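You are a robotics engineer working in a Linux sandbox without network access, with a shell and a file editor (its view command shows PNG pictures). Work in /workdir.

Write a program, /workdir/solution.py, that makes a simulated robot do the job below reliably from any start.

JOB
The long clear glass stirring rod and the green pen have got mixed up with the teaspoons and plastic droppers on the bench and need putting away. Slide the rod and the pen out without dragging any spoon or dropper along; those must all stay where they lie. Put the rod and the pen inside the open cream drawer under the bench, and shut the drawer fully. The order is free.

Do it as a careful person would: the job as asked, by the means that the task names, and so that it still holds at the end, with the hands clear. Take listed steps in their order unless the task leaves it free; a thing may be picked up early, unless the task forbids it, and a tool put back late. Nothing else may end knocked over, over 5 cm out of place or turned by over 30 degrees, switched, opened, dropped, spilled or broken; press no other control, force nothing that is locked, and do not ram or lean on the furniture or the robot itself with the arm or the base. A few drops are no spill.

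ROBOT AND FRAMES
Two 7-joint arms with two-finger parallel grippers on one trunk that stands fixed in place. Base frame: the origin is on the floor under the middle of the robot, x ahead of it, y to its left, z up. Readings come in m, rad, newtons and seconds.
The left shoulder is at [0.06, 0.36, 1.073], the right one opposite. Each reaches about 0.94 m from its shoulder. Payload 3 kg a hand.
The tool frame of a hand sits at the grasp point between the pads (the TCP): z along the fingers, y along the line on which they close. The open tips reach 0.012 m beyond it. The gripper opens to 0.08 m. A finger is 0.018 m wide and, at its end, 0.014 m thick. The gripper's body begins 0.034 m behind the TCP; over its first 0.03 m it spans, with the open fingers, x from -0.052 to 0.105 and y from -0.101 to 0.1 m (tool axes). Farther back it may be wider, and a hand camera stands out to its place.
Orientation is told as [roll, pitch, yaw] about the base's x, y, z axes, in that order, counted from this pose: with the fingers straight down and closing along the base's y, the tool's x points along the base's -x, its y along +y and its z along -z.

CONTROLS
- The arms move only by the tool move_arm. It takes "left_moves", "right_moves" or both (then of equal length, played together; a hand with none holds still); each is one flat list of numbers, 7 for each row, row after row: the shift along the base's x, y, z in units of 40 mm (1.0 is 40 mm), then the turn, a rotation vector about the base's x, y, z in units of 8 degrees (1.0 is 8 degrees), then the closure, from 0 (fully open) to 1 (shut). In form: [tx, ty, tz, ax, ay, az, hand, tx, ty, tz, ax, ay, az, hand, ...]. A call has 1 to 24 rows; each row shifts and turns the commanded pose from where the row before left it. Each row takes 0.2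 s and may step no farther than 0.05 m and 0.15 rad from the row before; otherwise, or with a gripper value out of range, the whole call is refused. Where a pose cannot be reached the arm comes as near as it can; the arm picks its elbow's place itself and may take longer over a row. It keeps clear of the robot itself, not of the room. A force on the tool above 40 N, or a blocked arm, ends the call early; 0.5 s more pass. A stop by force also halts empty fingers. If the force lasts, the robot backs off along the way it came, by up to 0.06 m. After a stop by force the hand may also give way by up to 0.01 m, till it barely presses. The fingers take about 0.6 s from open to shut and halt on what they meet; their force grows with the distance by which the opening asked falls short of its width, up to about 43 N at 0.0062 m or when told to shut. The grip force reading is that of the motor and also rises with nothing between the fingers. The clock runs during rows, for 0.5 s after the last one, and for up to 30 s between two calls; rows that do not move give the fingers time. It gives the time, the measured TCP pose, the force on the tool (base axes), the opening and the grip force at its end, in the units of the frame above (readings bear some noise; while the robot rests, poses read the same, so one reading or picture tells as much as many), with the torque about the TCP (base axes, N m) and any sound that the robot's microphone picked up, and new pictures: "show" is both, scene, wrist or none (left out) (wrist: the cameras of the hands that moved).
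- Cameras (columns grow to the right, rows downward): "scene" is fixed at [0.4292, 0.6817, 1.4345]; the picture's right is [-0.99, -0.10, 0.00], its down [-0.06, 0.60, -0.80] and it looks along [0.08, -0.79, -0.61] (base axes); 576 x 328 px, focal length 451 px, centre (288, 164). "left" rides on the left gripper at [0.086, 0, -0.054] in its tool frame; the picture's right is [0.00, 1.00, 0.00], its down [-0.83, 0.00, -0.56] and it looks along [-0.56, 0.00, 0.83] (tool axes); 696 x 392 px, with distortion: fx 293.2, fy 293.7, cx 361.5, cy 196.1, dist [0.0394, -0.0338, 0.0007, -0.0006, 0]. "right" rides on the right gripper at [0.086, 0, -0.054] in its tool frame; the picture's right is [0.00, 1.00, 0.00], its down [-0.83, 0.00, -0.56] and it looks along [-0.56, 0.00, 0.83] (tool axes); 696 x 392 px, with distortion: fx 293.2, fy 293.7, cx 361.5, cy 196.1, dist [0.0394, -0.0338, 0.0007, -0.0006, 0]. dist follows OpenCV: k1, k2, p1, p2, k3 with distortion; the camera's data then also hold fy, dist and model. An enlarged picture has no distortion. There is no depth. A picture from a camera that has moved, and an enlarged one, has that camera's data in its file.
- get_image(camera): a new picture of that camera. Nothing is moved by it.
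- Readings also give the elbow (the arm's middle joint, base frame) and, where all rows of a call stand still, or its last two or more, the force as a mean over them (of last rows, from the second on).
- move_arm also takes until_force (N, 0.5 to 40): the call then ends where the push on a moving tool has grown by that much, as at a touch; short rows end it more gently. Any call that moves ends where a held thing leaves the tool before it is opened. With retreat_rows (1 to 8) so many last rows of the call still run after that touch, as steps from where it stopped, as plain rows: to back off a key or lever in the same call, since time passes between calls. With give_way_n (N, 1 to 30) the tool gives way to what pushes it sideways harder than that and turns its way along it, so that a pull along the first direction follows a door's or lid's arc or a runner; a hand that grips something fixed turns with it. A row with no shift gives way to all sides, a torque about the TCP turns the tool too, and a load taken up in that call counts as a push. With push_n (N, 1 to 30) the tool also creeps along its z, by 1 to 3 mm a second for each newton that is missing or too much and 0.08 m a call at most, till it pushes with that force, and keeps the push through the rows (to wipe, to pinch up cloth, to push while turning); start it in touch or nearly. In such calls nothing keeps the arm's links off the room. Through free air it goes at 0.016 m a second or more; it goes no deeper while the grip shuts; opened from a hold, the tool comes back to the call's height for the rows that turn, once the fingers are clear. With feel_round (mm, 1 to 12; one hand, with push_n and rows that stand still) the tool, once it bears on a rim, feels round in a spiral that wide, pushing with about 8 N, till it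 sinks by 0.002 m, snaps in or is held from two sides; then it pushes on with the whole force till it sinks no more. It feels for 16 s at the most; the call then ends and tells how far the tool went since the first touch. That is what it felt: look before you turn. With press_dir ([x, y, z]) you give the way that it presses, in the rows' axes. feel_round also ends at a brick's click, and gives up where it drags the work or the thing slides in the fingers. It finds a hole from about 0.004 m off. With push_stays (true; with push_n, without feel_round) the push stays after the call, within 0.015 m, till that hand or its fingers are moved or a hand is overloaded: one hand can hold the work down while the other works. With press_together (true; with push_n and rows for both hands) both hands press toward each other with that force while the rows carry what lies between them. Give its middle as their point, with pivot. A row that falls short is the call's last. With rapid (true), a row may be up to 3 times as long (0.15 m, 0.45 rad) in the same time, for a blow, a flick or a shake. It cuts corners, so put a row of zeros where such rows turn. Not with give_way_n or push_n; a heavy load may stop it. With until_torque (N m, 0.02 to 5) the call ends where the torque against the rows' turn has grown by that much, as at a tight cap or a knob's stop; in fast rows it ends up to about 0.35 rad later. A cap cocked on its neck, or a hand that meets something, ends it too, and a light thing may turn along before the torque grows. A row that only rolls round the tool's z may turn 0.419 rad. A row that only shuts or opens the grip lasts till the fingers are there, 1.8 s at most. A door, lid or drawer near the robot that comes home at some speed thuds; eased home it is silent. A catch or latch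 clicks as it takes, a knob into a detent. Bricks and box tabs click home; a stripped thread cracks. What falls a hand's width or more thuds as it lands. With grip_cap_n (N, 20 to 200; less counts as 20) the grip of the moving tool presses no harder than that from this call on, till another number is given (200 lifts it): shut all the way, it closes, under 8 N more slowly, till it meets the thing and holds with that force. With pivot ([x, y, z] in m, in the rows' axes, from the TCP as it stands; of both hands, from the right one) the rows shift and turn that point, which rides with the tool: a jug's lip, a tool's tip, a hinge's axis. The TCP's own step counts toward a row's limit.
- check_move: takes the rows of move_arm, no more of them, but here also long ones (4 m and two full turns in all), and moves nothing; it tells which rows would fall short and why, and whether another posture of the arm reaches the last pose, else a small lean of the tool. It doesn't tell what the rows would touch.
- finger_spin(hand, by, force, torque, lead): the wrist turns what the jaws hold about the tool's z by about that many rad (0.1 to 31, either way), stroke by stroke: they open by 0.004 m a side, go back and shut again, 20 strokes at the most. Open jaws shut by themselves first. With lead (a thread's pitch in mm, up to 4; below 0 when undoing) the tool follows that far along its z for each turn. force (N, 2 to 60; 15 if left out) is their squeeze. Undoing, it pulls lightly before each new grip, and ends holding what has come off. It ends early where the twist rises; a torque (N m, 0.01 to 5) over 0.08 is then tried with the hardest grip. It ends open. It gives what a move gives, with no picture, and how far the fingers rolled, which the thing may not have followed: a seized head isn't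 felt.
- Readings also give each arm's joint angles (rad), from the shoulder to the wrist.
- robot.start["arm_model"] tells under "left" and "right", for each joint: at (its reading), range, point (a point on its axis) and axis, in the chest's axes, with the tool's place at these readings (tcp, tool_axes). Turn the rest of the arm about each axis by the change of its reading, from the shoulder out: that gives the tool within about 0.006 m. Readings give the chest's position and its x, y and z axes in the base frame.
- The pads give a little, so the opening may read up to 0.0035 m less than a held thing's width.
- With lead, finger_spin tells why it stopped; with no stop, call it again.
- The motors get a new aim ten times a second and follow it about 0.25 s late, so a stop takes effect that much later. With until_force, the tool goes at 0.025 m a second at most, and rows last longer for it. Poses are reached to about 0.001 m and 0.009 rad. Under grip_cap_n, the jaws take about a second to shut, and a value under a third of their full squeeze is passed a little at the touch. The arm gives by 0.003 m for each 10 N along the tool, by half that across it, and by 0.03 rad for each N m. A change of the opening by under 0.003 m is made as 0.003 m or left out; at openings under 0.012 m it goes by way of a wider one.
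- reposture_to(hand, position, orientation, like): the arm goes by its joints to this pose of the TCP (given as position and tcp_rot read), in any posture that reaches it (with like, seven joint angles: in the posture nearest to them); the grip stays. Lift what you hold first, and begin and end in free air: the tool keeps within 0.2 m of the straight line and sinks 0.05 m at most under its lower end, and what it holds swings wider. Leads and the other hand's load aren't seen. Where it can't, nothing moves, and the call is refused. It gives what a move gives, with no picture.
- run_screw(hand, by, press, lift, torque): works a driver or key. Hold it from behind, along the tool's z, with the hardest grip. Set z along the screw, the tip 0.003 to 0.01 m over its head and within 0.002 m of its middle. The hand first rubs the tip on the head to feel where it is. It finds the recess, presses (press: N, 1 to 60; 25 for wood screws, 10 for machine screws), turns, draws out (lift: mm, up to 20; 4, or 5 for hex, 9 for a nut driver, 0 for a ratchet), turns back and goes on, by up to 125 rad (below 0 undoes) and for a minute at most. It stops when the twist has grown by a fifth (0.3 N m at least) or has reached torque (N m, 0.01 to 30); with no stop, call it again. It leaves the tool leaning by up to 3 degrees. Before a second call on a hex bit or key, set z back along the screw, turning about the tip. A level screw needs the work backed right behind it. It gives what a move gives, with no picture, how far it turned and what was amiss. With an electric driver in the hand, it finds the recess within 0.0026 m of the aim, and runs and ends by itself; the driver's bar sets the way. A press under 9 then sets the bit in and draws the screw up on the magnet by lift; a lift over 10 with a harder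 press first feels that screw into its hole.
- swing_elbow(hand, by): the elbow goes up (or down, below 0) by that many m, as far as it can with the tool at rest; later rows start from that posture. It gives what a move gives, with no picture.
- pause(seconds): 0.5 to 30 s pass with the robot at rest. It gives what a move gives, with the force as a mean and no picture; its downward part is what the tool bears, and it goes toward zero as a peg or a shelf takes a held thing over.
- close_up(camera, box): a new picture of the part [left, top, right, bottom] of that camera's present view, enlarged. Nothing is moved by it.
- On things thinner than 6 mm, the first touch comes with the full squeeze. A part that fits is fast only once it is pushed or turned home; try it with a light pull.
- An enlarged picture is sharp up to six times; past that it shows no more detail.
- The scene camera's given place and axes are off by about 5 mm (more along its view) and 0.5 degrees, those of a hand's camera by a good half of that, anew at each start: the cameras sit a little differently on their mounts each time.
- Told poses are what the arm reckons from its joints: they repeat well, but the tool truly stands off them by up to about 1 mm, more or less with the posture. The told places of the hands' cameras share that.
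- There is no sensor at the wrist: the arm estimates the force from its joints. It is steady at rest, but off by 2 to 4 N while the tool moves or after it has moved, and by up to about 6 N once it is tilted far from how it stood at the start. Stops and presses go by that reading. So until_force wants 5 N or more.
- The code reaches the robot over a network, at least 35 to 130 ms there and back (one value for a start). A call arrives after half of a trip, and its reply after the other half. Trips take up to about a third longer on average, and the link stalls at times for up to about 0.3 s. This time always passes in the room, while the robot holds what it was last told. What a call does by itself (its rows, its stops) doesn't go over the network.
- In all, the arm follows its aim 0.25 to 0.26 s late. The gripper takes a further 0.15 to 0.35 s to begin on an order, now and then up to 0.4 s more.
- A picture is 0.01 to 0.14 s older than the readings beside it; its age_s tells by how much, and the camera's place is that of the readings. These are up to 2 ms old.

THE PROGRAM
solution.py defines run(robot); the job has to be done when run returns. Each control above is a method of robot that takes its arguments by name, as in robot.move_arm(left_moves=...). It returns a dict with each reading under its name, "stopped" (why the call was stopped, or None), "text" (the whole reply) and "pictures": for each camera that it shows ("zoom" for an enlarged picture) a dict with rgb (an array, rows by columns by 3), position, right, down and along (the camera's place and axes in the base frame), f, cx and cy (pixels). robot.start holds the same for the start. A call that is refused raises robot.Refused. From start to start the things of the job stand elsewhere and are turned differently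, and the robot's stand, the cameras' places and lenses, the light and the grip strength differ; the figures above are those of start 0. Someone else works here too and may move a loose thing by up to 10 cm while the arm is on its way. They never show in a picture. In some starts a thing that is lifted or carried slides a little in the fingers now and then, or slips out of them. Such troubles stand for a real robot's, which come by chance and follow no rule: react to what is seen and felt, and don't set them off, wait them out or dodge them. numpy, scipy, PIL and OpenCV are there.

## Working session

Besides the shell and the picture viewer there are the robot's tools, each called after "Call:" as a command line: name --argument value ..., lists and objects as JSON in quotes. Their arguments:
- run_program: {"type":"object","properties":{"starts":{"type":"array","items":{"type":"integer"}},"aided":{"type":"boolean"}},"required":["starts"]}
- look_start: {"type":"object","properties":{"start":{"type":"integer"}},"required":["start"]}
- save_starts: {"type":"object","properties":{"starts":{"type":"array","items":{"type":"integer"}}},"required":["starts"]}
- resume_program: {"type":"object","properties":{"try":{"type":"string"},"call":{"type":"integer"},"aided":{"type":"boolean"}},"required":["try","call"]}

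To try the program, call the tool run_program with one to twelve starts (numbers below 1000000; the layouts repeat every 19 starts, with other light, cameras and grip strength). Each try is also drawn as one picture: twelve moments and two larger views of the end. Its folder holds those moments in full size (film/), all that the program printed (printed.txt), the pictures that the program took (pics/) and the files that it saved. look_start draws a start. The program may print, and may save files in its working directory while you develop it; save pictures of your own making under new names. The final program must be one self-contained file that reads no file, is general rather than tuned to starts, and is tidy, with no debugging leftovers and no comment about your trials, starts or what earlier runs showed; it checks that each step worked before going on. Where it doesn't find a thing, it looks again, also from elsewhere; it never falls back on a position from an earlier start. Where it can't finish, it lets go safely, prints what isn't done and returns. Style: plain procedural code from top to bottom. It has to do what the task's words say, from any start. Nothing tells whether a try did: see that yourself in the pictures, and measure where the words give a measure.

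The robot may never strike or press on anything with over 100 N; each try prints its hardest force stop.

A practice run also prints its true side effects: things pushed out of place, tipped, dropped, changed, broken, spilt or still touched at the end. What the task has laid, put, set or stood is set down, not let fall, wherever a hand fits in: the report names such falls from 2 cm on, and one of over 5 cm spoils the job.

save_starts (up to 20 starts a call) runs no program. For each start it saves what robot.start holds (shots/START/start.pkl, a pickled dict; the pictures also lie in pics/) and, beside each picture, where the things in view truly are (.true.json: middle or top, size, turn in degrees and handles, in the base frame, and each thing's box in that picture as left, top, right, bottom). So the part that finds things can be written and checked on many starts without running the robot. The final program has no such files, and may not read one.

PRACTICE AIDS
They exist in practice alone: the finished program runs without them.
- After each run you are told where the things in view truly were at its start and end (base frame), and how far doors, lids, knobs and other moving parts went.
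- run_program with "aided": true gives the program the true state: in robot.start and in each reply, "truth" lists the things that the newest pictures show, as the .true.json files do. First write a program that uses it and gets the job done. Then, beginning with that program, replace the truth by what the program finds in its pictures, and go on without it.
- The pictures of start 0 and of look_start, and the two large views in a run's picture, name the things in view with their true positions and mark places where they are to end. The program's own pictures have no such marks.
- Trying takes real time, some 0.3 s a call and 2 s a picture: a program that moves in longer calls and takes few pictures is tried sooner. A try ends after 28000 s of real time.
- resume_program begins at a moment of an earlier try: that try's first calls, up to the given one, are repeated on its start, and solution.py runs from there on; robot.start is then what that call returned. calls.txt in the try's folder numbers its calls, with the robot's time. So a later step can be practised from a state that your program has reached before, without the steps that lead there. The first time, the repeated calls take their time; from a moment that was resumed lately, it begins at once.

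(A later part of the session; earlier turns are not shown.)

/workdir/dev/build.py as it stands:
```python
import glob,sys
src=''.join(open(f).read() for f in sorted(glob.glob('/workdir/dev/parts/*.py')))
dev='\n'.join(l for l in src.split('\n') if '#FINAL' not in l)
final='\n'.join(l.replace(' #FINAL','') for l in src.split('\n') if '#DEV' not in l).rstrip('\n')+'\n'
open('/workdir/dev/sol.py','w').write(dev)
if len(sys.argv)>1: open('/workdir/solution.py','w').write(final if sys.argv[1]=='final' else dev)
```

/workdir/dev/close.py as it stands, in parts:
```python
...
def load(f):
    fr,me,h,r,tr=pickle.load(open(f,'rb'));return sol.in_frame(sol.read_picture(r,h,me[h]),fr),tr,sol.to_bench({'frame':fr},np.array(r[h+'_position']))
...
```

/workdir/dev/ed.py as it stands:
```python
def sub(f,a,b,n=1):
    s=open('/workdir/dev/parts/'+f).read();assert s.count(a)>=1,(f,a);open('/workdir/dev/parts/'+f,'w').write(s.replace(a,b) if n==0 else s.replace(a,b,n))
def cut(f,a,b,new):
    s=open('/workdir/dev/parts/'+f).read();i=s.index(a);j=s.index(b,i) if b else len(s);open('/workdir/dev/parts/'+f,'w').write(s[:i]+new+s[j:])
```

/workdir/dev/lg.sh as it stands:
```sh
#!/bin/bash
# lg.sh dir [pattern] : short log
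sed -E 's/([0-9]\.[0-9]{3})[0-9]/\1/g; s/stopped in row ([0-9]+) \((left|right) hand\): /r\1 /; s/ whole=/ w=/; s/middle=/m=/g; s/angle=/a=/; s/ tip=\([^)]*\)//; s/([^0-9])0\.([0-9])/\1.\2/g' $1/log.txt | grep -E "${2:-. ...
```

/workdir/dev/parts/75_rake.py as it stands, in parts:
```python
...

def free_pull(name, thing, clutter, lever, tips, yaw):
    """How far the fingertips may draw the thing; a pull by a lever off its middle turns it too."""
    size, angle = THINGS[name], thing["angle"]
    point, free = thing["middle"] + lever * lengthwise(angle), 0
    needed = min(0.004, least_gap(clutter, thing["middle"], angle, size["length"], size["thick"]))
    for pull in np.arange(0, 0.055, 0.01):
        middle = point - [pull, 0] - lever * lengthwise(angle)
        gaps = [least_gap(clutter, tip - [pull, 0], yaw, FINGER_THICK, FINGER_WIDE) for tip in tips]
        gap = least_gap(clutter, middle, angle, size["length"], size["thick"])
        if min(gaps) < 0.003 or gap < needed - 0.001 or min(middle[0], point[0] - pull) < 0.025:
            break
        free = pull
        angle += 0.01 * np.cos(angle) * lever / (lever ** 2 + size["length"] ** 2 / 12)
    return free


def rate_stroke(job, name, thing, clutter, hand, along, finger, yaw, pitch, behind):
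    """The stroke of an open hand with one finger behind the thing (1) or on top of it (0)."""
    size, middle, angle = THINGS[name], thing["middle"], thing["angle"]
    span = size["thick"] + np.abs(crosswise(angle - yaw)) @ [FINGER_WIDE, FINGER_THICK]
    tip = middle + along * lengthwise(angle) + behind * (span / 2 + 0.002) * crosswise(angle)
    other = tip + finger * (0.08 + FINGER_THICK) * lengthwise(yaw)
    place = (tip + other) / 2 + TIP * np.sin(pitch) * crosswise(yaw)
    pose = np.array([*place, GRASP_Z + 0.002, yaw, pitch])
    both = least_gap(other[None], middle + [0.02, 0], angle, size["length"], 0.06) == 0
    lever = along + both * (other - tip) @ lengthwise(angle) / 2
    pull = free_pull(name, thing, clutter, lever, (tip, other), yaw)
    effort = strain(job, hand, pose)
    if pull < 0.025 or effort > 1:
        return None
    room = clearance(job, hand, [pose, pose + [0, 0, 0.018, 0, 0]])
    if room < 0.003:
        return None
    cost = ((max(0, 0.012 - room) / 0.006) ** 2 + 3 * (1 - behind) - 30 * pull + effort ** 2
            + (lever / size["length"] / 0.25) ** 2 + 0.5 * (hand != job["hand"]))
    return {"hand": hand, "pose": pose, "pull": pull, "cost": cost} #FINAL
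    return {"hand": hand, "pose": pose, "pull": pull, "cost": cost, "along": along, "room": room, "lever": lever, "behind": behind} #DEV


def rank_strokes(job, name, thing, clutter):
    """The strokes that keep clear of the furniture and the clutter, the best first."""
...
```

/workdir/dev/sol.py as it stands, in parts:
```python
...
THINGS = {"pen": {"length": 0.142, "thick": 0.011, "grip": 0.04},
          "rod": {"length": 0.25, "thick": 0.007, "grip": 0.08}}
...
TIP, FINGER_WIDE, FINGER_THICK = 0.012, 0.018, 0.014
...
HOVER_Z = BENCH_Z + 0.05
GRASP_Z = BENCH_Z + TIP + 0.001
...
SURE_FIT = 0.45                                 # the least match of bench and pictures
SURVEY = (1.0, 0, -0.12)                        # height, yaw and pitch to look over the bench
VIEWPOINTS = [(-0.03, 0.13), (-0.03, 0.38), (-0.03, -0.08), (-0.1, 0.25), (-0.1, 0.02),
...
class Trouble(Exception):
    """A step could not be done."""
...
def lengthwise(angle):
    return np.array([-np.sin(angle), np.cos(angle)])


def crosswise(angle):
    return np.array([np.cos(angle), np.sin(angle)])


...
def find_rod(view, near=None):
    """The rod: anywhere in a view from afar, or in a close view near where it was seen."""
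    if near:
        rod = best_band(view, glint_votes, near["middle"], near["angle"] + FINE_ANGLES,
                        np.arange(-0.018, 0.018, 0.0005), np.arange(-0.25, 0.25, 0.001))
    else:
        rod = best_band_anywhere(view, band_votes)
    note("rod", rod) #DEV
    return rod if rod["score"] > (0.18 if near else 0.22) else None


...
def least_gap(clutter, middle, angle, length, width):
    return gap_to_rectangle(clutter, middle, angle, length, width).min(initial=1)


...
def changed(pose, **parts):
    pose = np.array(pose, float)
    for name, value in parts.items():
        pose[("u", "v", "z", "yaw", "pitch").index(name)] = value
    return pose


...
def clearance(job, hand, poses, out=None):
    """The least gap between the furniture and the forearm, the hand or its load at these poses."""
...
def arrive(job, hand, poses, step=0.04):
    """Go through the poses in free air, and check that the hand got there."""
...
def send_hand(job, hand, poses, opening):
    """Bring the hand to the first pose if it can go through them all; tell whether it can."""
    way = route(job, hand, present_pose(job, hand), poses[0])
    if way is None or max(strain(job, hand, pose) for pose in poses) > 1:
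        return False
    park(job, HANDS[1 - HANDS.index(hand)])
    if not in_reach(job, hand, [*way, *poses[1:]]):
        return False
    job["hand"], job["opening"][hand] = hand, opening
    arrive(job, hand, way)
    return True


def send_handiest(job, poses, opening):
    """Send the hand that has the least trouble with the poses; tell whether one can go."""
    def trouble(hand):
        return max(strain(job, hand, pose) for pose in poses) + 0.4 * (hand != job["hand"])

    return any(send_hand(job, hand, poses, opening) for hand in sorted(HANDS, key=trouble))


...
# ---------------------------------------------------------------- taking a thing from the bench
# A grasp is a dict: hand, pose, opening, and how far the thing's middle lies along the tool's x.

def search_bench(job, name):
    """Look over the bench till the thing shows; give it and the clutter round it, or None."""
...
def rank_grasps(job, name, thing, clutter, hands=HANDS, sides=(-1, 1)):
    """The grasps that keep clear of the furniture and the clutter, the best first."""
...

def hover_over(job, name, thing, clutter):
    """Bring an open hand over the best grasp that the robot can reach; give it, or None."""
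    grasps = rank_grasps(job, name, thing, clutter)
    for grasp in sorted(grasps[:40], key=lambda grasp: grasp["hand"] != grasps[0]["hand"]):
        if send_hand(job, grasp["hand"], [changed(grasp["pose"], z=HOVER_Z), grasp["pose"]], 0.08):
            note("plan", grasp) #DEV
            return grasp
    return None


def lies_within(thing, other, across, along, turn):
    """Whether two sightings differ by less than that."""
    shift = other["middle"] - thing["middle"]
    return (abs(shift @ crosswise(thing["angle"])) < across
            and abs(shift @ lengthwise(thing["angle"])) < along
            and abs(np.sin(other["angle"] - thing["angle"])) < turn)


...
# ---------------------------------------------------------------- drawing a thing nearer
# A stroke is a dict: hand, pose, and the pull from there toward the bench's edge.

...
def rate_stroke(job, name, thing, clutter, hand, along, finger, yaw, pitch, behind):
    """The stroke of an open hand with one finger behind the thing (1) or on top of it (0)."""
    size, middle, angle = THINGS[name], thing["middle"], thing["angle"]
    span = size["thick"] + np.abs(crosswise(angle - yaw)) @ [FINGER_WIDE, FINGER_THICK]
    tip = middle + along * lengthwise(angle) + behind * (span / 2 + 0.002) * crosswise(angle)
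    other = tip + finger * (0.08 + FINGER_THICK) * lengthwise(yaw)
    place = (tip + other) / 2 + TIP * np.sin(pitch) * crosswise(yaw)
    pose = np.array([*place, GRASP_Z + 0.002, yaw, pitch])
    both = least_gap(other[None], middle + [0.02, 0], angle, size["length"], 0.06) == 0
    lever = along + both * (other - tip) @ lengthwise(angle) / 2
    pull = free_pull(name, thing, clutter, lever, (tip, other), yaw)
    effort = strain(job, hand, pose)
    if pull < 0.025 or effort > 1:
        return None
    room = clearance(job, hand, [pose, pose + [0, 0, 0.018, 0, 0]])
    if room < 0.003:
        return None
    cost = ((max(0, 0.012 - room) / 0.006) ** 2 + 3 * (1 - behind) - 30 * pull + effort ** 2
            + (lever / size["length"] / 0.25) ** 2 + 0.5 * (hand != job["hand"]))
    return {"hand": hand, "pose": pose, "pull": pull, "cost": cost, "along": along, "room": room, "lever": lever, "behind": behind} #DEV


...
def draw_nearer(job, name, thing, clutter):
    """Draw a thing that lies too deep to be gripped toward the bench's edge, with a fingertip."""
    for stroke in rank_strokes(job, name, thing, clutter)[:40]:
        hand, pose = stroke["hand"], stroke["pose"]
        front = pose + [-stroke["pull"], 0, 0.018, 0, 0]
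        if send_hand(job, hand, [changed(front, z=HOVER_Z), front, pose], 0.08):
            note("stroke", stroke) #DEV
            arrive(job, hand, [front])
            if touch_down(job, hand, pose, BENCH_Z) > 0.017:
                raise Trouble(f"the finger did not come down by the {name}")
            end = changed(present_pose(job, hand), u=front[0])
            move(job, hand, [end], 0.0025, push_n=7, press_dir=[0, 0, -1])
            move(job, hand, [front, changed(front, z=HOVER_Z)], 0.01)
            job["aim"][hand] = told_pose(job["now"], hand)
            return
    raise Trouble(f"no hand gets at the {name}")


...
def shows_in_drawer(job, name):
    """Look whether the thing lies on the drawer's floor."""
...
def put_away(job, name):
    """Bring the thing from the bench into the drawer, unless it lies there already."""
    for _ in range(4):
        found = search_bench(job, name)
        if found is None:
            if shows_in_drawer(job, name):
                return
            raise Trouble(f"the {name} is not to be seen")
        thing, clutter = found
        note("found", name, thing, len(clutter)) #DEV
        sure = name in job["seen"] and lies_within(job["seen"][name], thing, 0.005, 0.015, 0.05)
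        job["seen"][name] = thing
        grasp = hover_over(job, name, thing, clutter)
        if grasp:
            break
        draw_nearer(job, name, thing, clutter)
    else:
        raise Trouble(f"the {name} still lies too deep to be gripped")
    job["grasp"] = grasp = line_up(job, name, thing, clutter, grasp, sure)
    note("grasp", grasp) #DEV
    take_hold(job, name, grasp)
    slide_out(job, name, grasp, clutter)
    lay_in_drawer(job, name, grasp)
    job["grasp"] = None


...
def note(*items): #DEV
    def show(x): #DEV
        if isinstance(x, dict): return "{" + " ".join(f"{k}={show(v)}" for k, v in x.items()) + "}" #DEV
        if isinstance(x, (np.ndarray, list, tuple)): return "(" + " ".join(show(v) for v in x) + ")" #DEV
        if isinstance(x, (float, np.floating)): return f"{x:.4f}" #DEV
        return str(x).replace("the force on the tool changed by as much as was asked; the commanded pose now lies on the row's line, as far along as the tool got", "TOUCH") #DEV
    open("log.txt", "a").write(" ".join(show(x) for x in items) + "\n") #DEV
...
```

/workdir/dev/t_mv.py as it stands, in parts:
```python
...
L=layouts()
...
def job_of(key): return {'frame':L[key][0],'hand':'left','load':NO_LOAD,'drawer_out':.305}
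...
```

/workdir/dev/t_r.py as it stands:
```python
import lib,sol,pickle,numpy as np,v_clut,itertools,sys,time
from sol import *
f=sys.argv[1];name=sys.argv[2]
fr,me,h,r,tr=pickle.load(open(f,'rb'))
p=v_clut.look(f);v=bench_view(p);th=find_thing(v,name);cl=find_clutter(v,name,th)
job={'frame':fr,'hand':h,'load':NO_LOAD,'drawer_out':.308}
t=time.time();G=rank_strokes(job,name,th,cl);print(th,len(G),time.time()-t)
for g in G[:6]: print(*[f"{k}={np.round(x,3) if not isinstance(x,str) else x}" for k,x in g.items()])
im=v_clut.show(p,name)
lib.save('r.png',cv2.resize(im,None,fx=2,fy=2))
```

```bash
cd /workdir/dev; ./lg.sh ../runs/020_start112 "found|stroke|TROUBLE|LOOK|touch|MISS|slide|check|grasp" 170 | sed -E 's/rod=\([^)]*\) //; s/out=[0-9.]+ //; s/LOOK ([0-9]+) left [0-9.]+ \([^)]*\)/L\1/' | head -36; python3 t_r.py ../runs/020_start112/look01.pkl pen
```

```text
L0 {pen=(.113 .193 .805 .371)}
found pen {m=(.113 .193) a=.381 w=True} 3636
stroke {hand=left pose=(.089 .277 .815 .300 -.400) pull=.050 cost=1.640 along=.039 room=.007 lever=.039 behind=.550}
touch r9 TOUCH (.089 .278 .823 .299 -.398) (-.400 -.400 .800)
L1 {pen=(.064 .194 .805 .388)}
found pen {m=(.064 .195) a=.387 w=True} 3616
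TROUBLE no hand gets at the pen 51.500 (-.031 .130 1.000 -.004 -.121) .079 ()
L2 {pen=(.064 .194 .805 .388)}
found pen {m=(.064 .195) a=.389 w=True} 3682
TROUBLE no hand gets at the pen 56.200 (-.030 .130 1.000 -.003 -.120) .079 ()
L3 {pen=(.064 .194 .805 .388)}
found pen {m=(.065 .194) a=.388 w=True} 3690
TROUBLE no hand gets at the pen 61.000 (-.030 .130 1.000 -.003 -.120) .079 ()
L4 {pen=(.064 .194 .805 .388)}
found rod {m=(.044 .026) a=-.222 w=True score=.501} 3500
L5 {pen=(.064 .194 .805 .388)}
L6 {pen=(.064 .194 .805 .388)}
grasp {name=rod hand=left side=-1 pose=(.044 .026 .813 -1.789 .000) opening=.023 room=.028 gap=.097 aside=0 m=-.000 cost=.000}
touch r18 TOUCH (.044 .026 .812 -1.794 -.001) (.500 -.500 .500)
slide (-.025 .000) (.004 .012 .012)
touch r16 TOUCH (-.119 -.000 .596 -1.571 -.002) (-.300 .500 .800)
L7 {pen=(.064 .194 .805 .388)}
found pen {m=(.064 .194) a=.386 w=True} 2976
L8 {pen=(.064 .194 .805 .388)}
L9 {pen=(.064 .194 .805 .388)}
grasp {name=pen hand=left side=-1 pose=(.020 .212 .813 -1.171 .000) opening=.080 room=.010 gap=.047 aside=.032 m=-.040 cost=4.870}
touch r17 TOUCH (.020 .214 .812 -1.169 .002) (-2.400 .700 4.900)
slide (-.001 .004) (.012 .009 .012)
touch r16 TOUCH (-.094 .060 .595 -1.564 .002) (-1.600 .200 .800)
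L10 {pen=(-.096 .023 .588 .004)}
L11 {pen=(-.096 .023 .588 .004)}
check True True
{'middle': array([0.06468313, 0.19508365]), 'angle': np.float64(0.38708615688964043), 'tip': array([-0.37749177,  0.92601294]), 'whole': np.True_} 0 1.2976253032684326
```

View /workdir/dev/r.png

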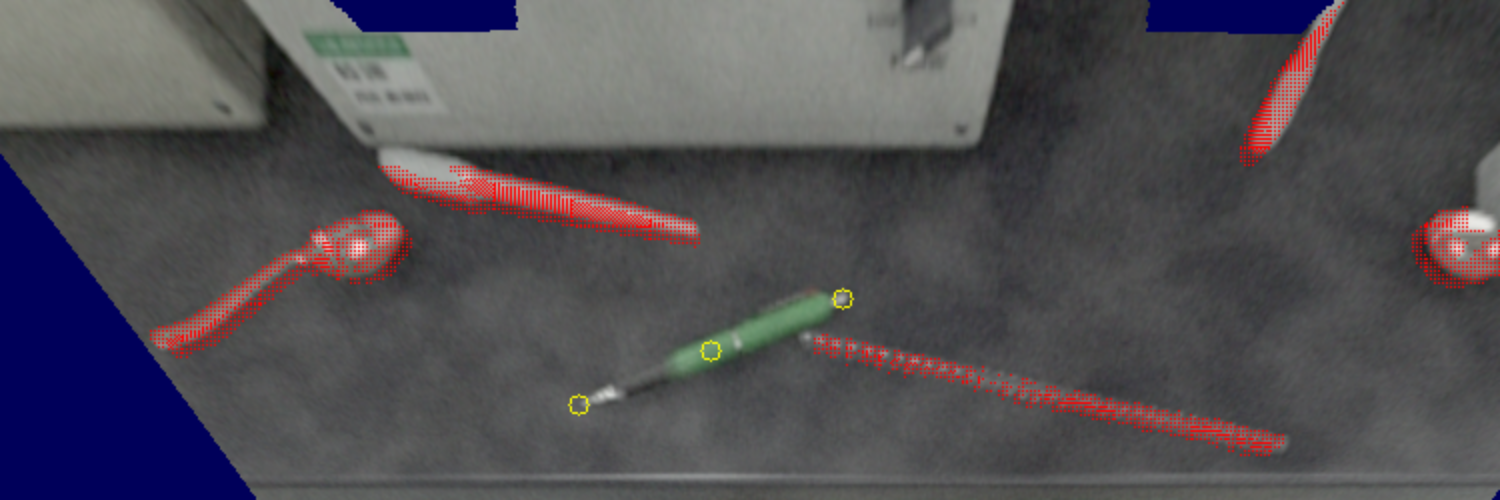

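```bash
cd /workdir/dev; python3 - <<'E'
from ed import *
cut('75_rake.py','def free_pull','def rate_stroke','''def free_pull(name, thing, clutter, lever, tips, yaw):
    """How far the fingertips may draw the thing, whether or not their lever turns it as well."""
    length, thick, angle = THINGS[name]["length"], THINGS[name]["thick"], thing["angle"]
    point, free = thing["middle"] + lever * lengthwise(angle), 0
    needed = min(0.004, least_gap(clutter, thing["middle"], angle, length, thick)) - 0.001
    for pull in np.arange(0, 0.055, 0.01):
        gaps = [least_gap(clutter, tip - [pull, 0], yaw, FINGER_THICK, FINGER_WIDE) for tip in tips]
        gap = min(least_gap(clutter, point - [pull, 0] - lever * lengthwise(a), a, length, thick)
                  for a in (angle, thing["angle"]))
        if min(gaps) < 0.003 or gap < needed or min(thing["middle"][0], point[0]) - pull < 0.02:
            break
        free = pull
        angle += 0.01 * np.cos(angle) * lever / (lever ** 2 + length ** 2 / 12)
    return free


''')
E
python3 build.py; cat > t_mv3.py <<'E'
from t_mv import *
def loop(a):
    key,t=a;name=key[1];job=job_of(key);cl=L[key][2];t=dict(t)
    for k in range(4):
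        if k and rank_grasps(job,name,t,cl): return k
        R=rank_strokes(job,name,t,cl)
        if not R: return f"stuck{k}({t['middle'][0]:.3f},{t['middle'][1]:.3f},{t['angle']:.2f})"
        s=R[0];gain=s['pull'] if s['behind']==1 else min(s['pull'],.013+.012*s['behind'])
        ang=t['angle'];lv=s['lever'];pt=t['middle']+lv*lengthwise(ang)
        if s['behind']==1:
            for _ in range(10): ang+=gain/10*np.cos(ang)*lv/(lv**2+THINGS[name]['length']**2/12)
        t={'middle':pt-[gain,0]-lv*lengthwise(ang),'angle':ang}
    return 'many'
if __name__=='__main__':
    bad=pickle.load(open('bad.pkl','rb'));R=pickle.load(open('rk.pkl','rb'))
    cases=[b for b,r in zip(bad,R) if r is not None]
    with Pool() as p: out=p.map(loop,cases,1)
    import collections
    print(collections.Counter((k[1],o if isinstance(o,int) else o[:6]) for (k,t),o in zip(cases,out)))
    print([(k,t['middle'].round(3).tolist(),o) for (k,t),o in zip(cases,out) if not isinstance(o,int)])
E
export OMP_NUM_THREADS=1; time python3 t_mv3.py
```

```text
Counter({('pen', 1): 35, ('pen', 'stuck0'): 17, ('rod', 1): 17, ('rod', 'stuck0'): 10, ('rod', 2): 3, ('pen', 2): 1})
[((0, 'pen'), [0.11, 0.225], 'stuck0(0.110,0.225,-0.01)'), ((3, 'pen'), [0.063, 0.298], 'stuck0(0.063,0.298,-0.04)'), ((3, 'rod'), [0.15, 0.106], 'stuck0(0.150,0.106,0.00)'), ((4, 'pen'), [0.068, 0.26], 'stuck0(0.068,0.260,0.01)'), ((5, 'pen'), [0.068, 0.238], 'stuck0(0.068,0.238,-0.09)'), ((7, 'rod'), [0.095, 0.116], 'stuck0(0.095,0.116,-0.02)'), ((8, 'rod'), [0.127, 0.123], 'stuck0(0.127,0.123,-0.01)'), ((10, 'pen'), [0.073, 0.303], 'stuck0(0.073,0.303,-0.03)'), ((10, 'pen'), [0.07, 0.273], 'stuck0(0.070,0.273,-0.03)'), ((10, 'pen'), [0.069, 0.293], 'stuck0(0.069,0.293,-0.03)'), ((11, 'pen'), [0.14, 0.437], 'stuck0(0.140,0.437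,-0.03)'), ((11, 'rod'), [0.107, 0.249], 'stuck0(0.107,0.249,-0.00)'), ((11, 'rod'), [0.087, 0.147], 'stuck0(0.087,0.147,-0.00)'), ((11, 'rod'), [0.104, 0.257], 'stuck0(0.104,0.257,-0.00)'), ((12, 'rod'), [0.147, 0.117], 'stuck0(0.147,0.117,-0.00)'), ((13, 'pen'), [0.067, 0.324], 'stuck0(0.067,0.324,-0.03)'), ((14, 'rod'), [0.133, 0.129], 'stuck0(0.133,0.129,-0.01)'), ((16, 'pen'), [0.065, 0.241], 'stuck0(0.065,0.241,-0.04)'), ((17, 'pen'), [0.072, 0.215], 'stuck0(0.072,0.215,0.38)'), ((17, 'pen'), [0.046, 0.218], 'stuck0(0.046,0.218,0.38)'), ((17, 'pen'), [0.065, 0.221], 'stuck0(0.065,0.221,0.38)'), ((17, 'pen'), [0.078, 0.204], 'stuck0(0.078,0.204,0.38)'), ((17, 'pen'), [0.081, 0.2], 'stuck0(0.081,0.200,0.38)'), ((17, 'pen'), [0.089, 0.202], 'stuck0(0.089,0.202,0.38)'), ((17, 'pen'), [0.077, 0.22], 'stuck0(0.077,0.220,0.38)'), ((17, 'rod'), [0.112, 0.093], 'stuck0(0.112,0.093,-0.22)'), ((18, 'rod'), [0.069, 0.252], 'stuck0(0.069,0.252,-0.17)')]
real	1m49.448s
user	3m35.378s
sys	0m0.122s
```

```bash
cd /workdir/dev; cat > exp4.py <<'E'

_make_room=make_room
def make_room(job):
    _make_room(job)
    for name in ("pen","rod"):
        thing,clutter=search_bench(job,name);sz=THINGS[name];a=thing["angle"]
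        d=0
        while d<.045 and least_gap(clutter,thing["middle"]+[d+.002,0],a,sz["length"],sz["thick"])>.005: d+=.002
        note("NUDGE",name,thing["middle"],d)
        if d<.012: continue
        p=thing["middle"]-.024*crosswise(a)+TIP*np.sin(-.25)*crosswise(a)
        pose=np.array([*p,GRASP_Z+.004,a,-.25]);end=pose+[d+(.0095 if name=="pen" else .0115)-(.003 if name=="pen" else 0),0,0,0,0]
        if clearance(job,job["hand"],[end])<.003: note("NUDGE no room");continue
        assert send_handiest(job,[changed(pose,z=HOVER_Z),pose,end],.08)
        arrive(job,job["hand"],[pose],.01);arrive(job,job["hand"],[end],.002);arrive(job,job["hand"],[pose,changed(pose,z=HOVER_Z)],.01)
E
cat sol.py exp4.py > ../solution.py
```

```text
(no output)
```

Call:
run_program --starts '[120,125,126,128,133]' --aided true

```text
start 120: the program ran to its end; ended at 184 s after 108 calls; force stops 0; side effects: none; picture: runs/021_start120/film.png
truly, at the start (base frame, m): stirring rod middle [0.62, -0.1, 0.803], turned -90.0 degrees; valves drawer middle [0.51, -0.17, 0.622], slid to 0.25 (shut 0.0, open 0.38); pen middle [0.62, 0.15, 0.805], turned -90.0 degrees; teaspoon middle [0.67, 0.01, 0.807], turned -80.0 degrees; dropper middle [0.775, -0.164, 0.807], turned 14.0 degrees; teaspoon middle [0.625, -0.32, 0.807], turned 70.0 degrees; dropper middle [0.67, 0.18, 0.807], turned -100.0 degrees; teaspoon middle [0.625, 0.31, 0.807], turned -70.0 degrees; left instrument stand flow dial middle [0.72, -0.072, 0.86], turned to 0.0 degrees (shut 0.0, open 240.0)
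truly, at the end (base frame, m): valves drawer middle [0.76, -0.17, 0.622], slid to 0.0 (shut 0.0, open 0.38); teaspoon middle [0.67, 0.01, 0.807], turned -80.0 degrees; dropper middle [0.775, -0.164, 0.807], turned 14.0 degrees; teaspoon middle [0.625, -0.32, 0.807], turned 70.0 degrees; left instrument stand flow dial middle [0.72, -0.072, 0.86], turned to 0.0 degrees (shut 0.0, open 240.0); left instrument stand range dial middle [0.74, -0.072, 1.174], turned to 0.0 degrees (shut 0.0, open 240.0)
truly, parts that move: valves drawer slides from 0 (shut) to 380 (open) mm: 250 at the start, 0 to 304.3 on the way, 0 at the end; left instrument stand flow dial turns from 0 (shut) to 240 (open) degrees: 0 at the start, 0 to 0 on the way, 0 at the end; left instrument stand range dial turns from 0 (shut) to 240 (open) degrees: 0 at the start, 0 to 0 on the way, 0 at the end
The rod and the pen are in the drawer, and the drawer is shut.

start 125: the program ran to its end; ended at 224 s after 130 calls; force stops 0; side effects: none; picture: runs/021_start125/film.png
truly, at the start (base frame, m): stirring rod middle [0.67, -0.045, 0.803], turned -90.0 degrees; valves drawer middle [0.56, -0.22, 0.622], slid to 0.25 (shut 0.0, open 0.38); pen middle [0.67, 0.205, 0.805], turned -90.0 degrees; teaspoon middle [0.753, 0.061, 0.807], turned -97.0 degrees; dropper middle [0.802, -0.291, 0.807], turned -160.0 degrees; teaspoon middle [0.675, -0.265, 0.807], turned 70.0 degrees; left instrument stand range dial middle [0.79, -0.122, 1.174], turned to 0.0 degrees (shut 0.0, open 240.0); left instrument stand flow dial middle [0.77, -0.122, 0.86], turned to 0.0 degrees (shut 0.0, open 240.0); dropper middle [0.72, 0.235, 0.807], turned -100.0 degrees; left instrument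 stand zero dial middle [0.79, -0.067, 1.174], turned to 120.0 degrees (shut 0.0, open 240.0); teaspoon middle [0.675, 0.365, 0.807], turned -70.0 degrees
truly, at the end (base frame, m): valves drawer middle [0.81, -0.22, 0.622], slid to 0.0 (shut 0.0, open 0.38); teaspoon middle [0.753, 0.061, 0.807], turned -97.0 degrees; dropper middle [0.802, -0.291, 0.807], turned -160.0 degrees; teaspoon middle [0.675, -0.265, 0.807], turned 70.0 degrees; left instrument stand flow dial middle [0.77, -0.122, 0.86], turned to 0.0 degrees (shut 0.0, open 240.0); left instrument stand range dial middle [0.79, -0.122, 1.174], turned to 0.0 degrees (shut 0.0, open 240.0); left instrument stand zero dial middle [0.79, -0.067, 1.174], turned to 120.0 degrees (shut 0.0, open 240.0)
truly, parts that move: valves drawer slides from 0 (shut) to 380 (open) mm: 250 at the start, -0 to 305.2 on the way, 0 at the end; left instrument stand range dial turns from 0 (shut) to 240 (open) degrees: 0 at the start, 0 to 0 on the way, 0 at the end; left instrument stand flow dial turns from 0 (shut) to 240 (open) degrees: 0 at the start, 0 to 0 on the way, 0 at the end; left instrument stand zero dial turns from 0 (shut) to 240 (open) degrees: 120 at the start, 120 to 120 on the way, 120 at the end; eluents cupboard door turns from 0 (shut) to 100 (open) degrees: 0 at the start, 0 to 0 on the way, 0 at the end
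The rod and the pen are in the drawer, and the drawer is shut.

start 126: the program ran to its end; ended at 217 s after 131 calls; force stops 1, the hardest at 40 N; side effects: none; picture: runs/021_start126/film.png
truly, at the start (base frame, m): stirring rod middle [0.72, -0.064, 0.803], turned -90.0 degrees; valves drawer middle [0.61, -0.17, 0.622], slid to 0.25 (shut 0.0, open 0.38); pen middle [0.711, 0.175, 0.805], turned 80.0 degrees; teaspoon middle [0.77, 0.046, 0.807], turned -80.0 degrees; dropper middle [0.884, -0.258, 0.807], turned -116.0 degrees; teaspoon middle [0.725, -0.284, 0.807], turned 70.0 degrees; dropper middle [0.77, 0.216, 0.807], turned -100.0 degrees; teaspoon middle [0.725, 0.346, 0.807], turned -70.0 degrees; left instrument stand zero dial middle [0.84, -0.017, 1.174], turned to 120.0 degrees (shut 0.0, open 240.0); left instrument stand flow dial middle [0.82, -0.072, 0.86], turned to 0.0 degrees (shut 0.0, open 240.0); left instrument stand range dial middle [0.84, -0.072, 1.174], turned to 0.0 degrees (shut 0.0, open 240.0); bottle cap middle [0.84, -0.696, 0.963], turned -90.0 degrees; lab bottle middle [0.84, -0.696, 0.892], turned -90.0 degrees; conductivity meter middle [0.855, -0.591, 1.276], turned -90.0 degrees
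truly, at the end (base frame, m): stirring rod middle [0.846, -0.166, 0.587], turned -90.0 degrees; valves drawer middle [0.86, -0.17, 0.622], slid to 0.0 (shut 0.0, open 0.38); pen middle [0.882, -0.147, 0.588], turned 90.0 degrees; teaspoon middle [0.77, 0.046, 0.807], turned -80.0 degrees; dropper middle [0.884, -0.258, 0.807], turned -116.0 degrees; teaspoon middle [0.725, -0.284, 0.807], turned 70.0 degrees; left instrument stand flow dial middle [0.82, -0.072, 0.86], turned to 0.0 degrees (shut 0.0, open 240.0); left instrument stand range dial middle [0.84, -0.072, 1.174], turned to 0.0 degrees (shut 0.0, open 240.0); left instrument stand zero dial middle [0.84, -0.017, 1.174], turned to 120.0 degrees (shut 0.0, open 240.0)
truly, parts that move: valves drawer slides from 0 (shut) to 380 (open) mm: 250 at the start, -0 to 306.7 on the way, 0 at the end; left instrument stand zero dial turns from 0 (shut) to 240 (open) degrees: 120 at the start, 120 to 120 on the way, 120 at the end; left instrument stand flow dial turns from 0 (shut) to 240 (open) degrees: 0 at the start, 0 to 0 on the way, 0 at the end; left instrument stand range dial turns from 0 (shut) to 240 (open) degrees: 0 at the start, 0 to 0 on the way, 0 at the end; eluents cupboard door turns from 0 (shut) to 100 (open) degrees: 0 at the start, 0 to 0 on the way, 0 at the end
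Setback: the right hand did not get where it was sent (stopped in row 6 (right hand): the force on the tool passed its limit at 40 N (the readings are from after the stop); the commanded pose is now the measured one).
The rod and the pen are in the drawer, and the drawer is shut.

start 128: the program ran to its end; ended at 174 s after 108 calls; force stops 0; side effects: none; picture: runs/021_start128/film.png
truly, at the start (base frame, m): stirring rod middle [0.67, 0.023, 0.803], turned -90.0 degrees; valves drawer middle [0.56, -0.12, 0.622], slid to 0.25 (shut 0.0, open 0.38); pen middle [0.67, 0.273, 0.805], turned -90.0 degrees; teaspoon middle [0.727, 0.092, 0.807], turned -111.0 degrees; dropper middle [0.852, -0.15, 0.807], turned -155.0 degrees; teaspoon middle [0.675, -0.197, 0.807], turned 70.0 degrees; dropper middle [0.72, 0.303, 0.807], turned -100.0 degrees; teaspoon middle [0.675, 0.433, 0.807], turned -70.0 degrees; left instrument stand flow dial middle [0.77, -0.022, 0.86], turned to 0.0 degrees (shut 0.0, open 240.0)
truly, at the end (base frame, m): valves drawer middle [0.81, -0.12, 0.622], slid to 0.0 (shut 0.0, open 0.38); teaspoon middle [0.727, 0.092, 0.807], turned -111.0 degrees; dropper middle [0.852, -0.15, 0.807], turned -155.0 degrees; teaspoon middle [0.675, -0.197, 0.807], turned 70.0 degrees; left instrument stand flow dial middle [0.77, -0.022, 0.86], turned to 0.0 degrees (shut 0.0, open 240.0)
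truly, parts that move: valves drawer slides from 0 (shut) to 380 (open) mm: 250 at the start, -0 to 304.7 on the way, 0 at the end; left instrument stand flow dial turns from 0 (shut) to 240 (open) degrees: 0 at the start, 0 to 0 on the way, 0 at the end
The rod and the pen are in the drawer, and the drawer is shut.

start 133: the program ran to its end; ended at 298 s after 174 calls; force stops 0; side effects: none; picture: runs/021_start133/film.png
truly, at the start (base frame, m): stirring rod middle [0.72, -0.068, 0.803], turned -90.0 degrees; valves drawer middle [0.61, -0.12, 0.622], slid to 0.25 (shut 0.0, open 0.38); pen middle [0.712, 0.158, 0.805], turned 90.0 degrees; teaspoon middle [0.836, -0.132, 0.807], turned 149.0 degrees; dropper middle [0.892, -0.28, 0.807], turned 19.0 degrees; teaspoon middle [0.725, -0.288, 0.807], turned 70.0 degrees; teaspoon middle [0.725, 0.342, 0.807], turned -70.0 degrees; dropper middle [0.77, 0.212, 0.807], turned -100.0 degrees; left instrument stand flow dial middle [0.82, -0.022, 0.86], turned to 0.0 degrees (shut 0.0, open 240.0); bottle cap middle [0.84, -0.646, 0.963], turned -90.0 degrees
truly, at the end (base frame, m): stirring rod middle [0.671, -0.011, 0.803], turned -93.0 degrees; valves drawer middle [0.86, -0.12, 0.622], slid to 0.0 (shut 0.0, open 0.38); pen middle [0.876, -0.015, 0.588], turned 90.0 degrees; teaspoon middle [0.836, -0.132, 0.807], turned 149.0 degrees; dropper middle [0.892, -0.28, 0.807], turned 19.0 degrees; teaspoon middle [0.725, -0.288, 0.807], turned 70.0 degrees; left instrument stand flow dial middle [0.82, -0.022, 0.86], turned to 0.0 degrees (shut 0.0, open 240.0); left instrument stand range dial middle [0.84, -0.022, 1.174], turned to 0.0 degrees (shut 0.0, open 240.0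); left instrument stand zero dial middle [0.84, 0.033, 1.174], turned to 120.0 degrees (shut 0.0, open 240.0)
truly, parts that move: valves drawer slides from 0 (shut) to 380 (open) mm: 250 at the start, -0 to 306.4 on the way, 0 at the end; left instrument stand flow dial turns from 0 (shut) to 240 (open) degrees: 0 at the start, 0 to 0 on the way, 0 at the end; eluents cupboard door turns from 0 (shut) to 100 (open) degrees: 0 at the start, 0 to 0 on the way, 0 at the end; left instrument stand range dial turns from 0 (shut) to 240 (open) degrees: 0 at the start, 0 to 0 on the way, 0 at the end; left instrument stand zero dial turns from 0 (shut) to 240 (open) degrees: 120 at the start, 120 to 120 on the way, 120 at the end
Setback: no hand gets at the rod.
Setback: no hand gets at the rod.
Setback: no hand gets at the rod.
Setback: no hand gets at the rod.
Setback: no hand gets at the rod.
Setback: no hand gets at the rod.
Not done: the rod is not put away.
```

```bash
cd /workdir/dev; for s in 120 125 128; do echo == $s; ./lg.sh ../runs/021_start$s "NUDGE|found|stroke|MISS" 130; done; for s in 126 133; do echo == $s; ./lg.sh ../runs/021_start$s "NUDGE|found|stroke|MISS|plan|^grasp|touch|slide" 270 | sed 's/the force on the tool passed.*measured one/LIMIT/' | head -17; done
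```

```text
== 120
NUDGE pen (.054 .318) .016
NUDGE rod (.050 .068) .032
found pen {m=(.066 .318) a=-.049 w=True} 4114
found rod {m=(.048 .068) a=.000 w=True score=.501} 3992
== 125
NUDGE pen (.052 .422) .016
NUDGE rod (.051 .171) .046
found pen {m=(.076 .421) a=-.033 w=True} 3062
stroke {hand=left pose=(.074 .414 .815 .000 -.250) pull=.050 cost=.928 along=-.053 room=.032 lever=-.006 behind=.200}
found pen {m=(.057 .421) a=-.016 w=True} 3310
found rod {m=(.017 .171) a=.008 w=True score=.228} 3610
== 128
NUDGE pen (.053 .391) .016
NUDGE rod (.049 .138) .018
found pen {m=(.056 .391) a=-.032 w=True} 3436
found rod {m=(.044 .138) a=-.004 w=True score=.370} 3346
== 126
NUDGE pen (.041 .344) .030
NUDGE rod (.051 .101) .034
MISS None (.000 .001 .003 -.005 -.001) (.024 .102 .820 -.005 -.251) (.335 .717 .108 1.765 -.393 .459 .747) .080 ()
MISS r6 LIMIT (-.038 .000 -.002 .002 .002) (.030 .101 .814 .002 -.248) (.332 .744 .108 1.738 -.391 .463 .731) .080 (stops so far: 1, the hardest a
NUDGE pen (.061 .344) .010
NUDGE rod (.022 .027) .022
found pen {m=(.062 .344) a=-.144 w=True} 3526
plan {name=pen hand=left side=-1 pose=(.046 .387 .813 -1.714 .000) opening=.059 room=.014 gap=.004 aside=.021 m=-.040 cost=15.216}
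grasp {name=pen hand=left side=-1 pose=(.046 .380 .813 -1.700 .000) opening=.059 room=.014 gap=.002 aside=.021 m=-.040 cost=17.384}
touch r18 TOUCH (.044 .380 .812 -1.701 -.004) (.700 -.100 .400)
slide (-.020 .000) (.012 .012 .012)
touch r17 TOUCH (-.094 .059 .595 -1.568 -.002) (1.100 .900 1.100)
found rod {m=(.019 .027) a=.061 w=True score=.395} 3276
plan {name=rod hand=right side=1 pose=(.019 .027 .813 1.631 .000) opening=.023 room=.025 gap=.077 aside=0 m=.000 cost=.500}
grasp {name=rod hand=right side=1 pose=(.020 .027 .813 1.640 .000) opening=.023 room=.024 gap=.077 aside=0 m=.000 cost=.000}
touch r15 TOUCH (.022 .026 .812 1.637 .005) (.100 -1.700 1.800)
slide (.001 -.020) (.012 .012 .012)
== 133
NUDGE pen (.041 .278) .026
NUDGE rod (.051 .048) .046
found pen {m=(.067 .277) a=.016 w=True} 3784
stroke {hand=left pose=(.069 .282 .815 .300 -.250) pull=.030 cost=-.877 along=-.039 room=.019 lever=.005 behind=1}
touch r12 TOUCH (.070 .281 .820 .304 -.248) (1.800 .000 .600)
found pen {m=(.048 .277) a=-.240 w=True} 3730
plan {name=pen hand=left side=-1 pose=(.018 .243 .813 -1.811 .000) opening=.069 room=.011 gap=.022 aside=.021 m=.040 cost=2.885}
grasp {name=pen hand=left side=-1 pose=(.018 .240 .813 -1.779 .000) opening=.069 room=.012 gap=.024 aside=.021 m=.040 cost=2.739}
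touch r17 TOUCH (.018 .240 .812 -1.784 -.007) (1.000 .200 -.100)
slide (.000 .000) (.012 .011 .011)
touch r18 TOUCH (-.094 .059 .596 -1.571 -.002) (.100 .400 -3.400)
found rod {m=(.005 -.305) a=.004 w=False score=.248} 2580
found rod {m=(.005 -.335) a=.000 w=False score=.220} 2636
found rod {m=(.005 -.333) a=.000 w=False score=.230} 2598
MISS None (.001 .000 .004 .011 -.000) (-.028 -.080 1.004 .011 -.120) (.494 .183 -.225 2.051 .016 .794 .258) .080 ()
found rod {m=(.005 -.346) a=.004 w=False score=.257} 2610
found rod {m=(.005 -.320) a=.004 w=False score=.223} 2562
```

```bash
cd /workdir/dev; ./lg.sh ../runs/021_start133 "^rod" 80 | sort | uniq | tr '\n' ' ' | sed 's/rod //g' | cut -c1-1500; echo; for d in ../runs/01[24567]_* ../runs/021_*; do ./lg.sh $d "found rod.*False" 100; done; python3 - <<'E'
from ed import *
sub('40_things.py','''    return rod if rod["score"] > (0.18 if near else 0.22) else None''','''    needed = 0.18 if near else 0.22 if rod["whole"] else 0.3
    return rod if rod["score"] > needed else None''')
cut('70_pick.py','def hover_over','def lies_within','''def hover_over(job, grasps):
    """Bring an open hand over the best of the grasps that the robot can reach; give it, or None."""
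    for grasp in sorted(grasps[:40], key=lambda grasp: grasp["hand"] != grasps[0]["hand"]):
        if send_hand(job, grasp["hand"], [changed(grasp["pose"], z=HOVER_Z), grasp["pose"]], 0.08):
            note("plan", grasp) #DEV
            return grasp
    return None


''')
sub('70_pick.py','''# A grasp is a dict: hand, pose, opening, and how far the thing's middle lies along the tool's x.''','''# A grasp is a dict: the thing's name, hand, side (the way the hand is turned), pose, opening,
# middle (where the thing's middle lies along the tool's x) and cost.''')
sub('10_head.py','''SURVEY = (1.0''','''TIGHT = 8                                       # from this cost on, a grasp is a last resort
SURVEY = (1.0''')
sub('75_rake.py','''# A stroke is a dict: hand, pose, and the pull from there toward the bench's edge.''','''# A stroke is a dict: hand, pose, pull (from there toward the bench's edge) and cost.''')
sub('75_rake.py','''    cost = ((max(0, 0.012 - room) / 0.006) ** 2 + 3 * (1 - behind) - 30 * pull + effort ** 2
            + (lever / size["length"] / 0.25) ** 2 + 0.5 * (hand != job["hand"]))''','''    gap = gap_to_tips(clutter, tips, yaw)
    cost = ((max(0, 0.012 - room) / 0.006) ** 2 + (max(0, 0.012 - gap) / 0.006) ** 2
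            + 3 * (1 - behind) - 30 * pull + (lever / size["length"] / 0.25) ** 2
            + effort ** 2 + 0.5 * (hand != job["hand"]))''')
sub('75_rake.py','''def free_pull(''','''def gap_to_tips(clutter, tips, yaw):
    return min(least_gap(clutter, tip, yaw, FINGER_THICK, FINGER_WIDE) for tip in tips)


def free_pull(''')
sub('75_rake.py','''        gaps = [least_gap(clutter, tip - [pull, 0], yaw, FINGER_THICK, FINGER_WIDE) for tip in tips]
''','')
sub('75_rake.py','''        if min(gaps) < 0.003 or gap < needed or min(thing["middle"][0], point[0]) - pull < 0.02:''','''        to_edge = min(thing["middle"][0], point[0]) - pull
        if gap < needed or to_edge < 0.02 or gap_to_tips(clutter, tips - [pull, 0], yaw) < 0.003:''')
cut('75_rake.py','    other = tip + finger','    effort = strain','''    tips = np.array([tip, tip + finger * (0.08 + FINGER_THICK) * lengthwise(yaw)])
    place = tips.mean(0) + TIP * np.sin(pitch) * crosswise(yaw)
    pose = np.array([*place, GRASP_Z + 0.002, yaw, pitch])
    both_pull = least_gap(tips[1:], middle + [0.02, 0], angle, size["length"], 0.06) == 0
    lever = ((tips.mean(0) if both_pull else tip) - middle) @ lengthwise(angle)
    pull = free_pull(name, thing, clutter, lever, tips, yaw)
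''')
sub('75_rake.py','''    """Draw a thing that lies too deep to be gripped toward the bench's edge, with a fingertip."""''','''    """Draw the thing toward the bench's edge with a fingertip; tell whether there was a way to."""''')
sub('75_rake.py','''            return
    raise Trouble(f"no hand gets at the {name}")''','''            return True
    return False''')
cut('90_run.py','    for _ in range(4):\n        found','    job["grasp"] = grasp = line_up','''    for strokes_left in (3, 2, 1, 0):
        found = search_bench(job, name)
        if found is None:
            if shows_in_drawer(job, name):
                return
            raise Trouble(f"the {name} is not to be seen")
        thing, clutter = found
        note("found", name, thing, len(clutter)) #DEV
        sure = name in job["seen"] and lies_within(job["seen"][name], thing, 0.005, 0.015, 0.05)
        job["seen"][name] = thing
        grasps = rank_grasps(job, name, thing, clutter)
        grasp = hover_over(job, [grasp for grasp in grasps if grasp["cost"] < TIGHT])
        if grasp or not strokes_left or not draw_nearer(job, name, thing, clutter):
            break
    grasp = grasp or hover_over(job, grasps)
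    if grasp is None:
        raise Trouble(f"no hand gets at the {name}")
''')
E
python3 build.py; python3 lint.py; python3 t_r.py ../runs/017_start112/look05.pkl pen | head -3
cat > exp5.py <<'E'

_make_room=make_room
def make_room(job):
    _make_room(job)
    thing,clutter=search_bench(job,"rod");note("BEFORE",thing)
    note("DRAWN",draw_nearer(job,"rod",thing,clutter))
    name="pen"
    thing,clutter=search_bench(job,name);sz=THINGS[name];a=thing["angle"]
    d=0
    while d<.045 and least_gap(clutter,thing["middle"]+[d+.002,0],a,sz["length"],sz["thick"])>.002: d+=.002
    note("NUDGE",name,thing["middle"],d)
    p=thing["middle"]-.026*crosswise(a)
    pose=np.array([*p,GRASP_Z+.001,a,0]);end=pose+[d+.0085,0,0,0,0]
    if clearance(job,job["hand"],[end])<.003: note("NUDGE no room");return
    assert send_handiest(job,[changed(pose,z=HOVER_Z),pose,end],.06)
    arrive(job,job["hand"],[pose],.01);arrive(job,job["hand"],[end],.002);arrive(job,job["hand"],[pose,changed(pose,z=HOVER_Z)],.01)
E
cat sol.py exp5.py > ../solution.py
```

```text
{m=(.004 .104) a=-.013 w=False score=.181} {m=(.004 .105) a=-.013 w=False score=.168} {m=(.004 .105) a=-.021 w=False score=.164} {m=(.004 .106) a=-.021 w=False score=.162} {m=(.004 .106) a=-.021 w=False score=.166} {m=(.004 .107) a=-.021 w=False score=.169} {m=(.004 .107) a=-.026 w=False score=.155} {m=(.004 .108) a=-.017 w=False score=.148} {m=(.004 .108) a=-.030 w=False score=.152} {m=(.004 .109) a=-.008 w=False score=.176} {m=(.004 .109) a=-.030 w=False score=.150} {m=(.004 .111) a=-.013 w=False score=.189} {m=(.005 -.305) a=.004 w=False score=.248} {m=(.005 -.320) a=.004 w=False score=.223} {m=(.005 -.333) a=.000 w=False score=.230} {m=(.005 -.335) a=.000 w=False score=.220} {m=(.005 -.342) a=.004 w=False score=.255} {m=(.005 -.346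) a=.004 w=False score=.257} {m=(.051 .048) a=.008 w=True score=.454} 

found rod {m=(.038 .087) a=-.370 w=False score=.392} 3702
found rod {m=(.038 .086) a=-.366 w=False score=.414} 3726
found rod {m=(.036 .085) a=-.370 w=False score=.403} 3970
found rod {m=(.037 .087) a=-.370 w=False score=.408} 3962
found rod {m=(.005 -.305) a=.004 w=False score=.248} 2580
found rod {m=(.005 -.335) a=.000 w=False score=.220} 2636
found rod {m=(.005 -.333) a=.000 w=False score=.230} 2598
found rod {m=(.005 -.346) a=.004 w=False score=.257} 2610
found rod {m=(.005 -.320) a=.004 w=False score=.223} 2562
found rod {m=(.005 -.342) a=.004 w=False score=.255} 2576
1230 lines
unused run
undefined []
[] []
{'middle': array([0.11355452, 0.19354089]), 'angle': np.float64(0.3794721760671693), 'tip': array([-0.37043025,  0.92886029]), 'whole': np.True_} 13 1.6486296653747559
hand=left pose=[ 0.084  0.275  0.815  0.3   -0.4  ] pull=0.03 cost=3.21 along=0.04 room=0.014 lever=0.04 behind=0.2
hand=left pose=[ 0.083  0.261  0.815  0.3   -0.4  ] pull=0.05 cost=3.295 along=0.026 room=0.014 lever=0.026 behind=-0.15
```

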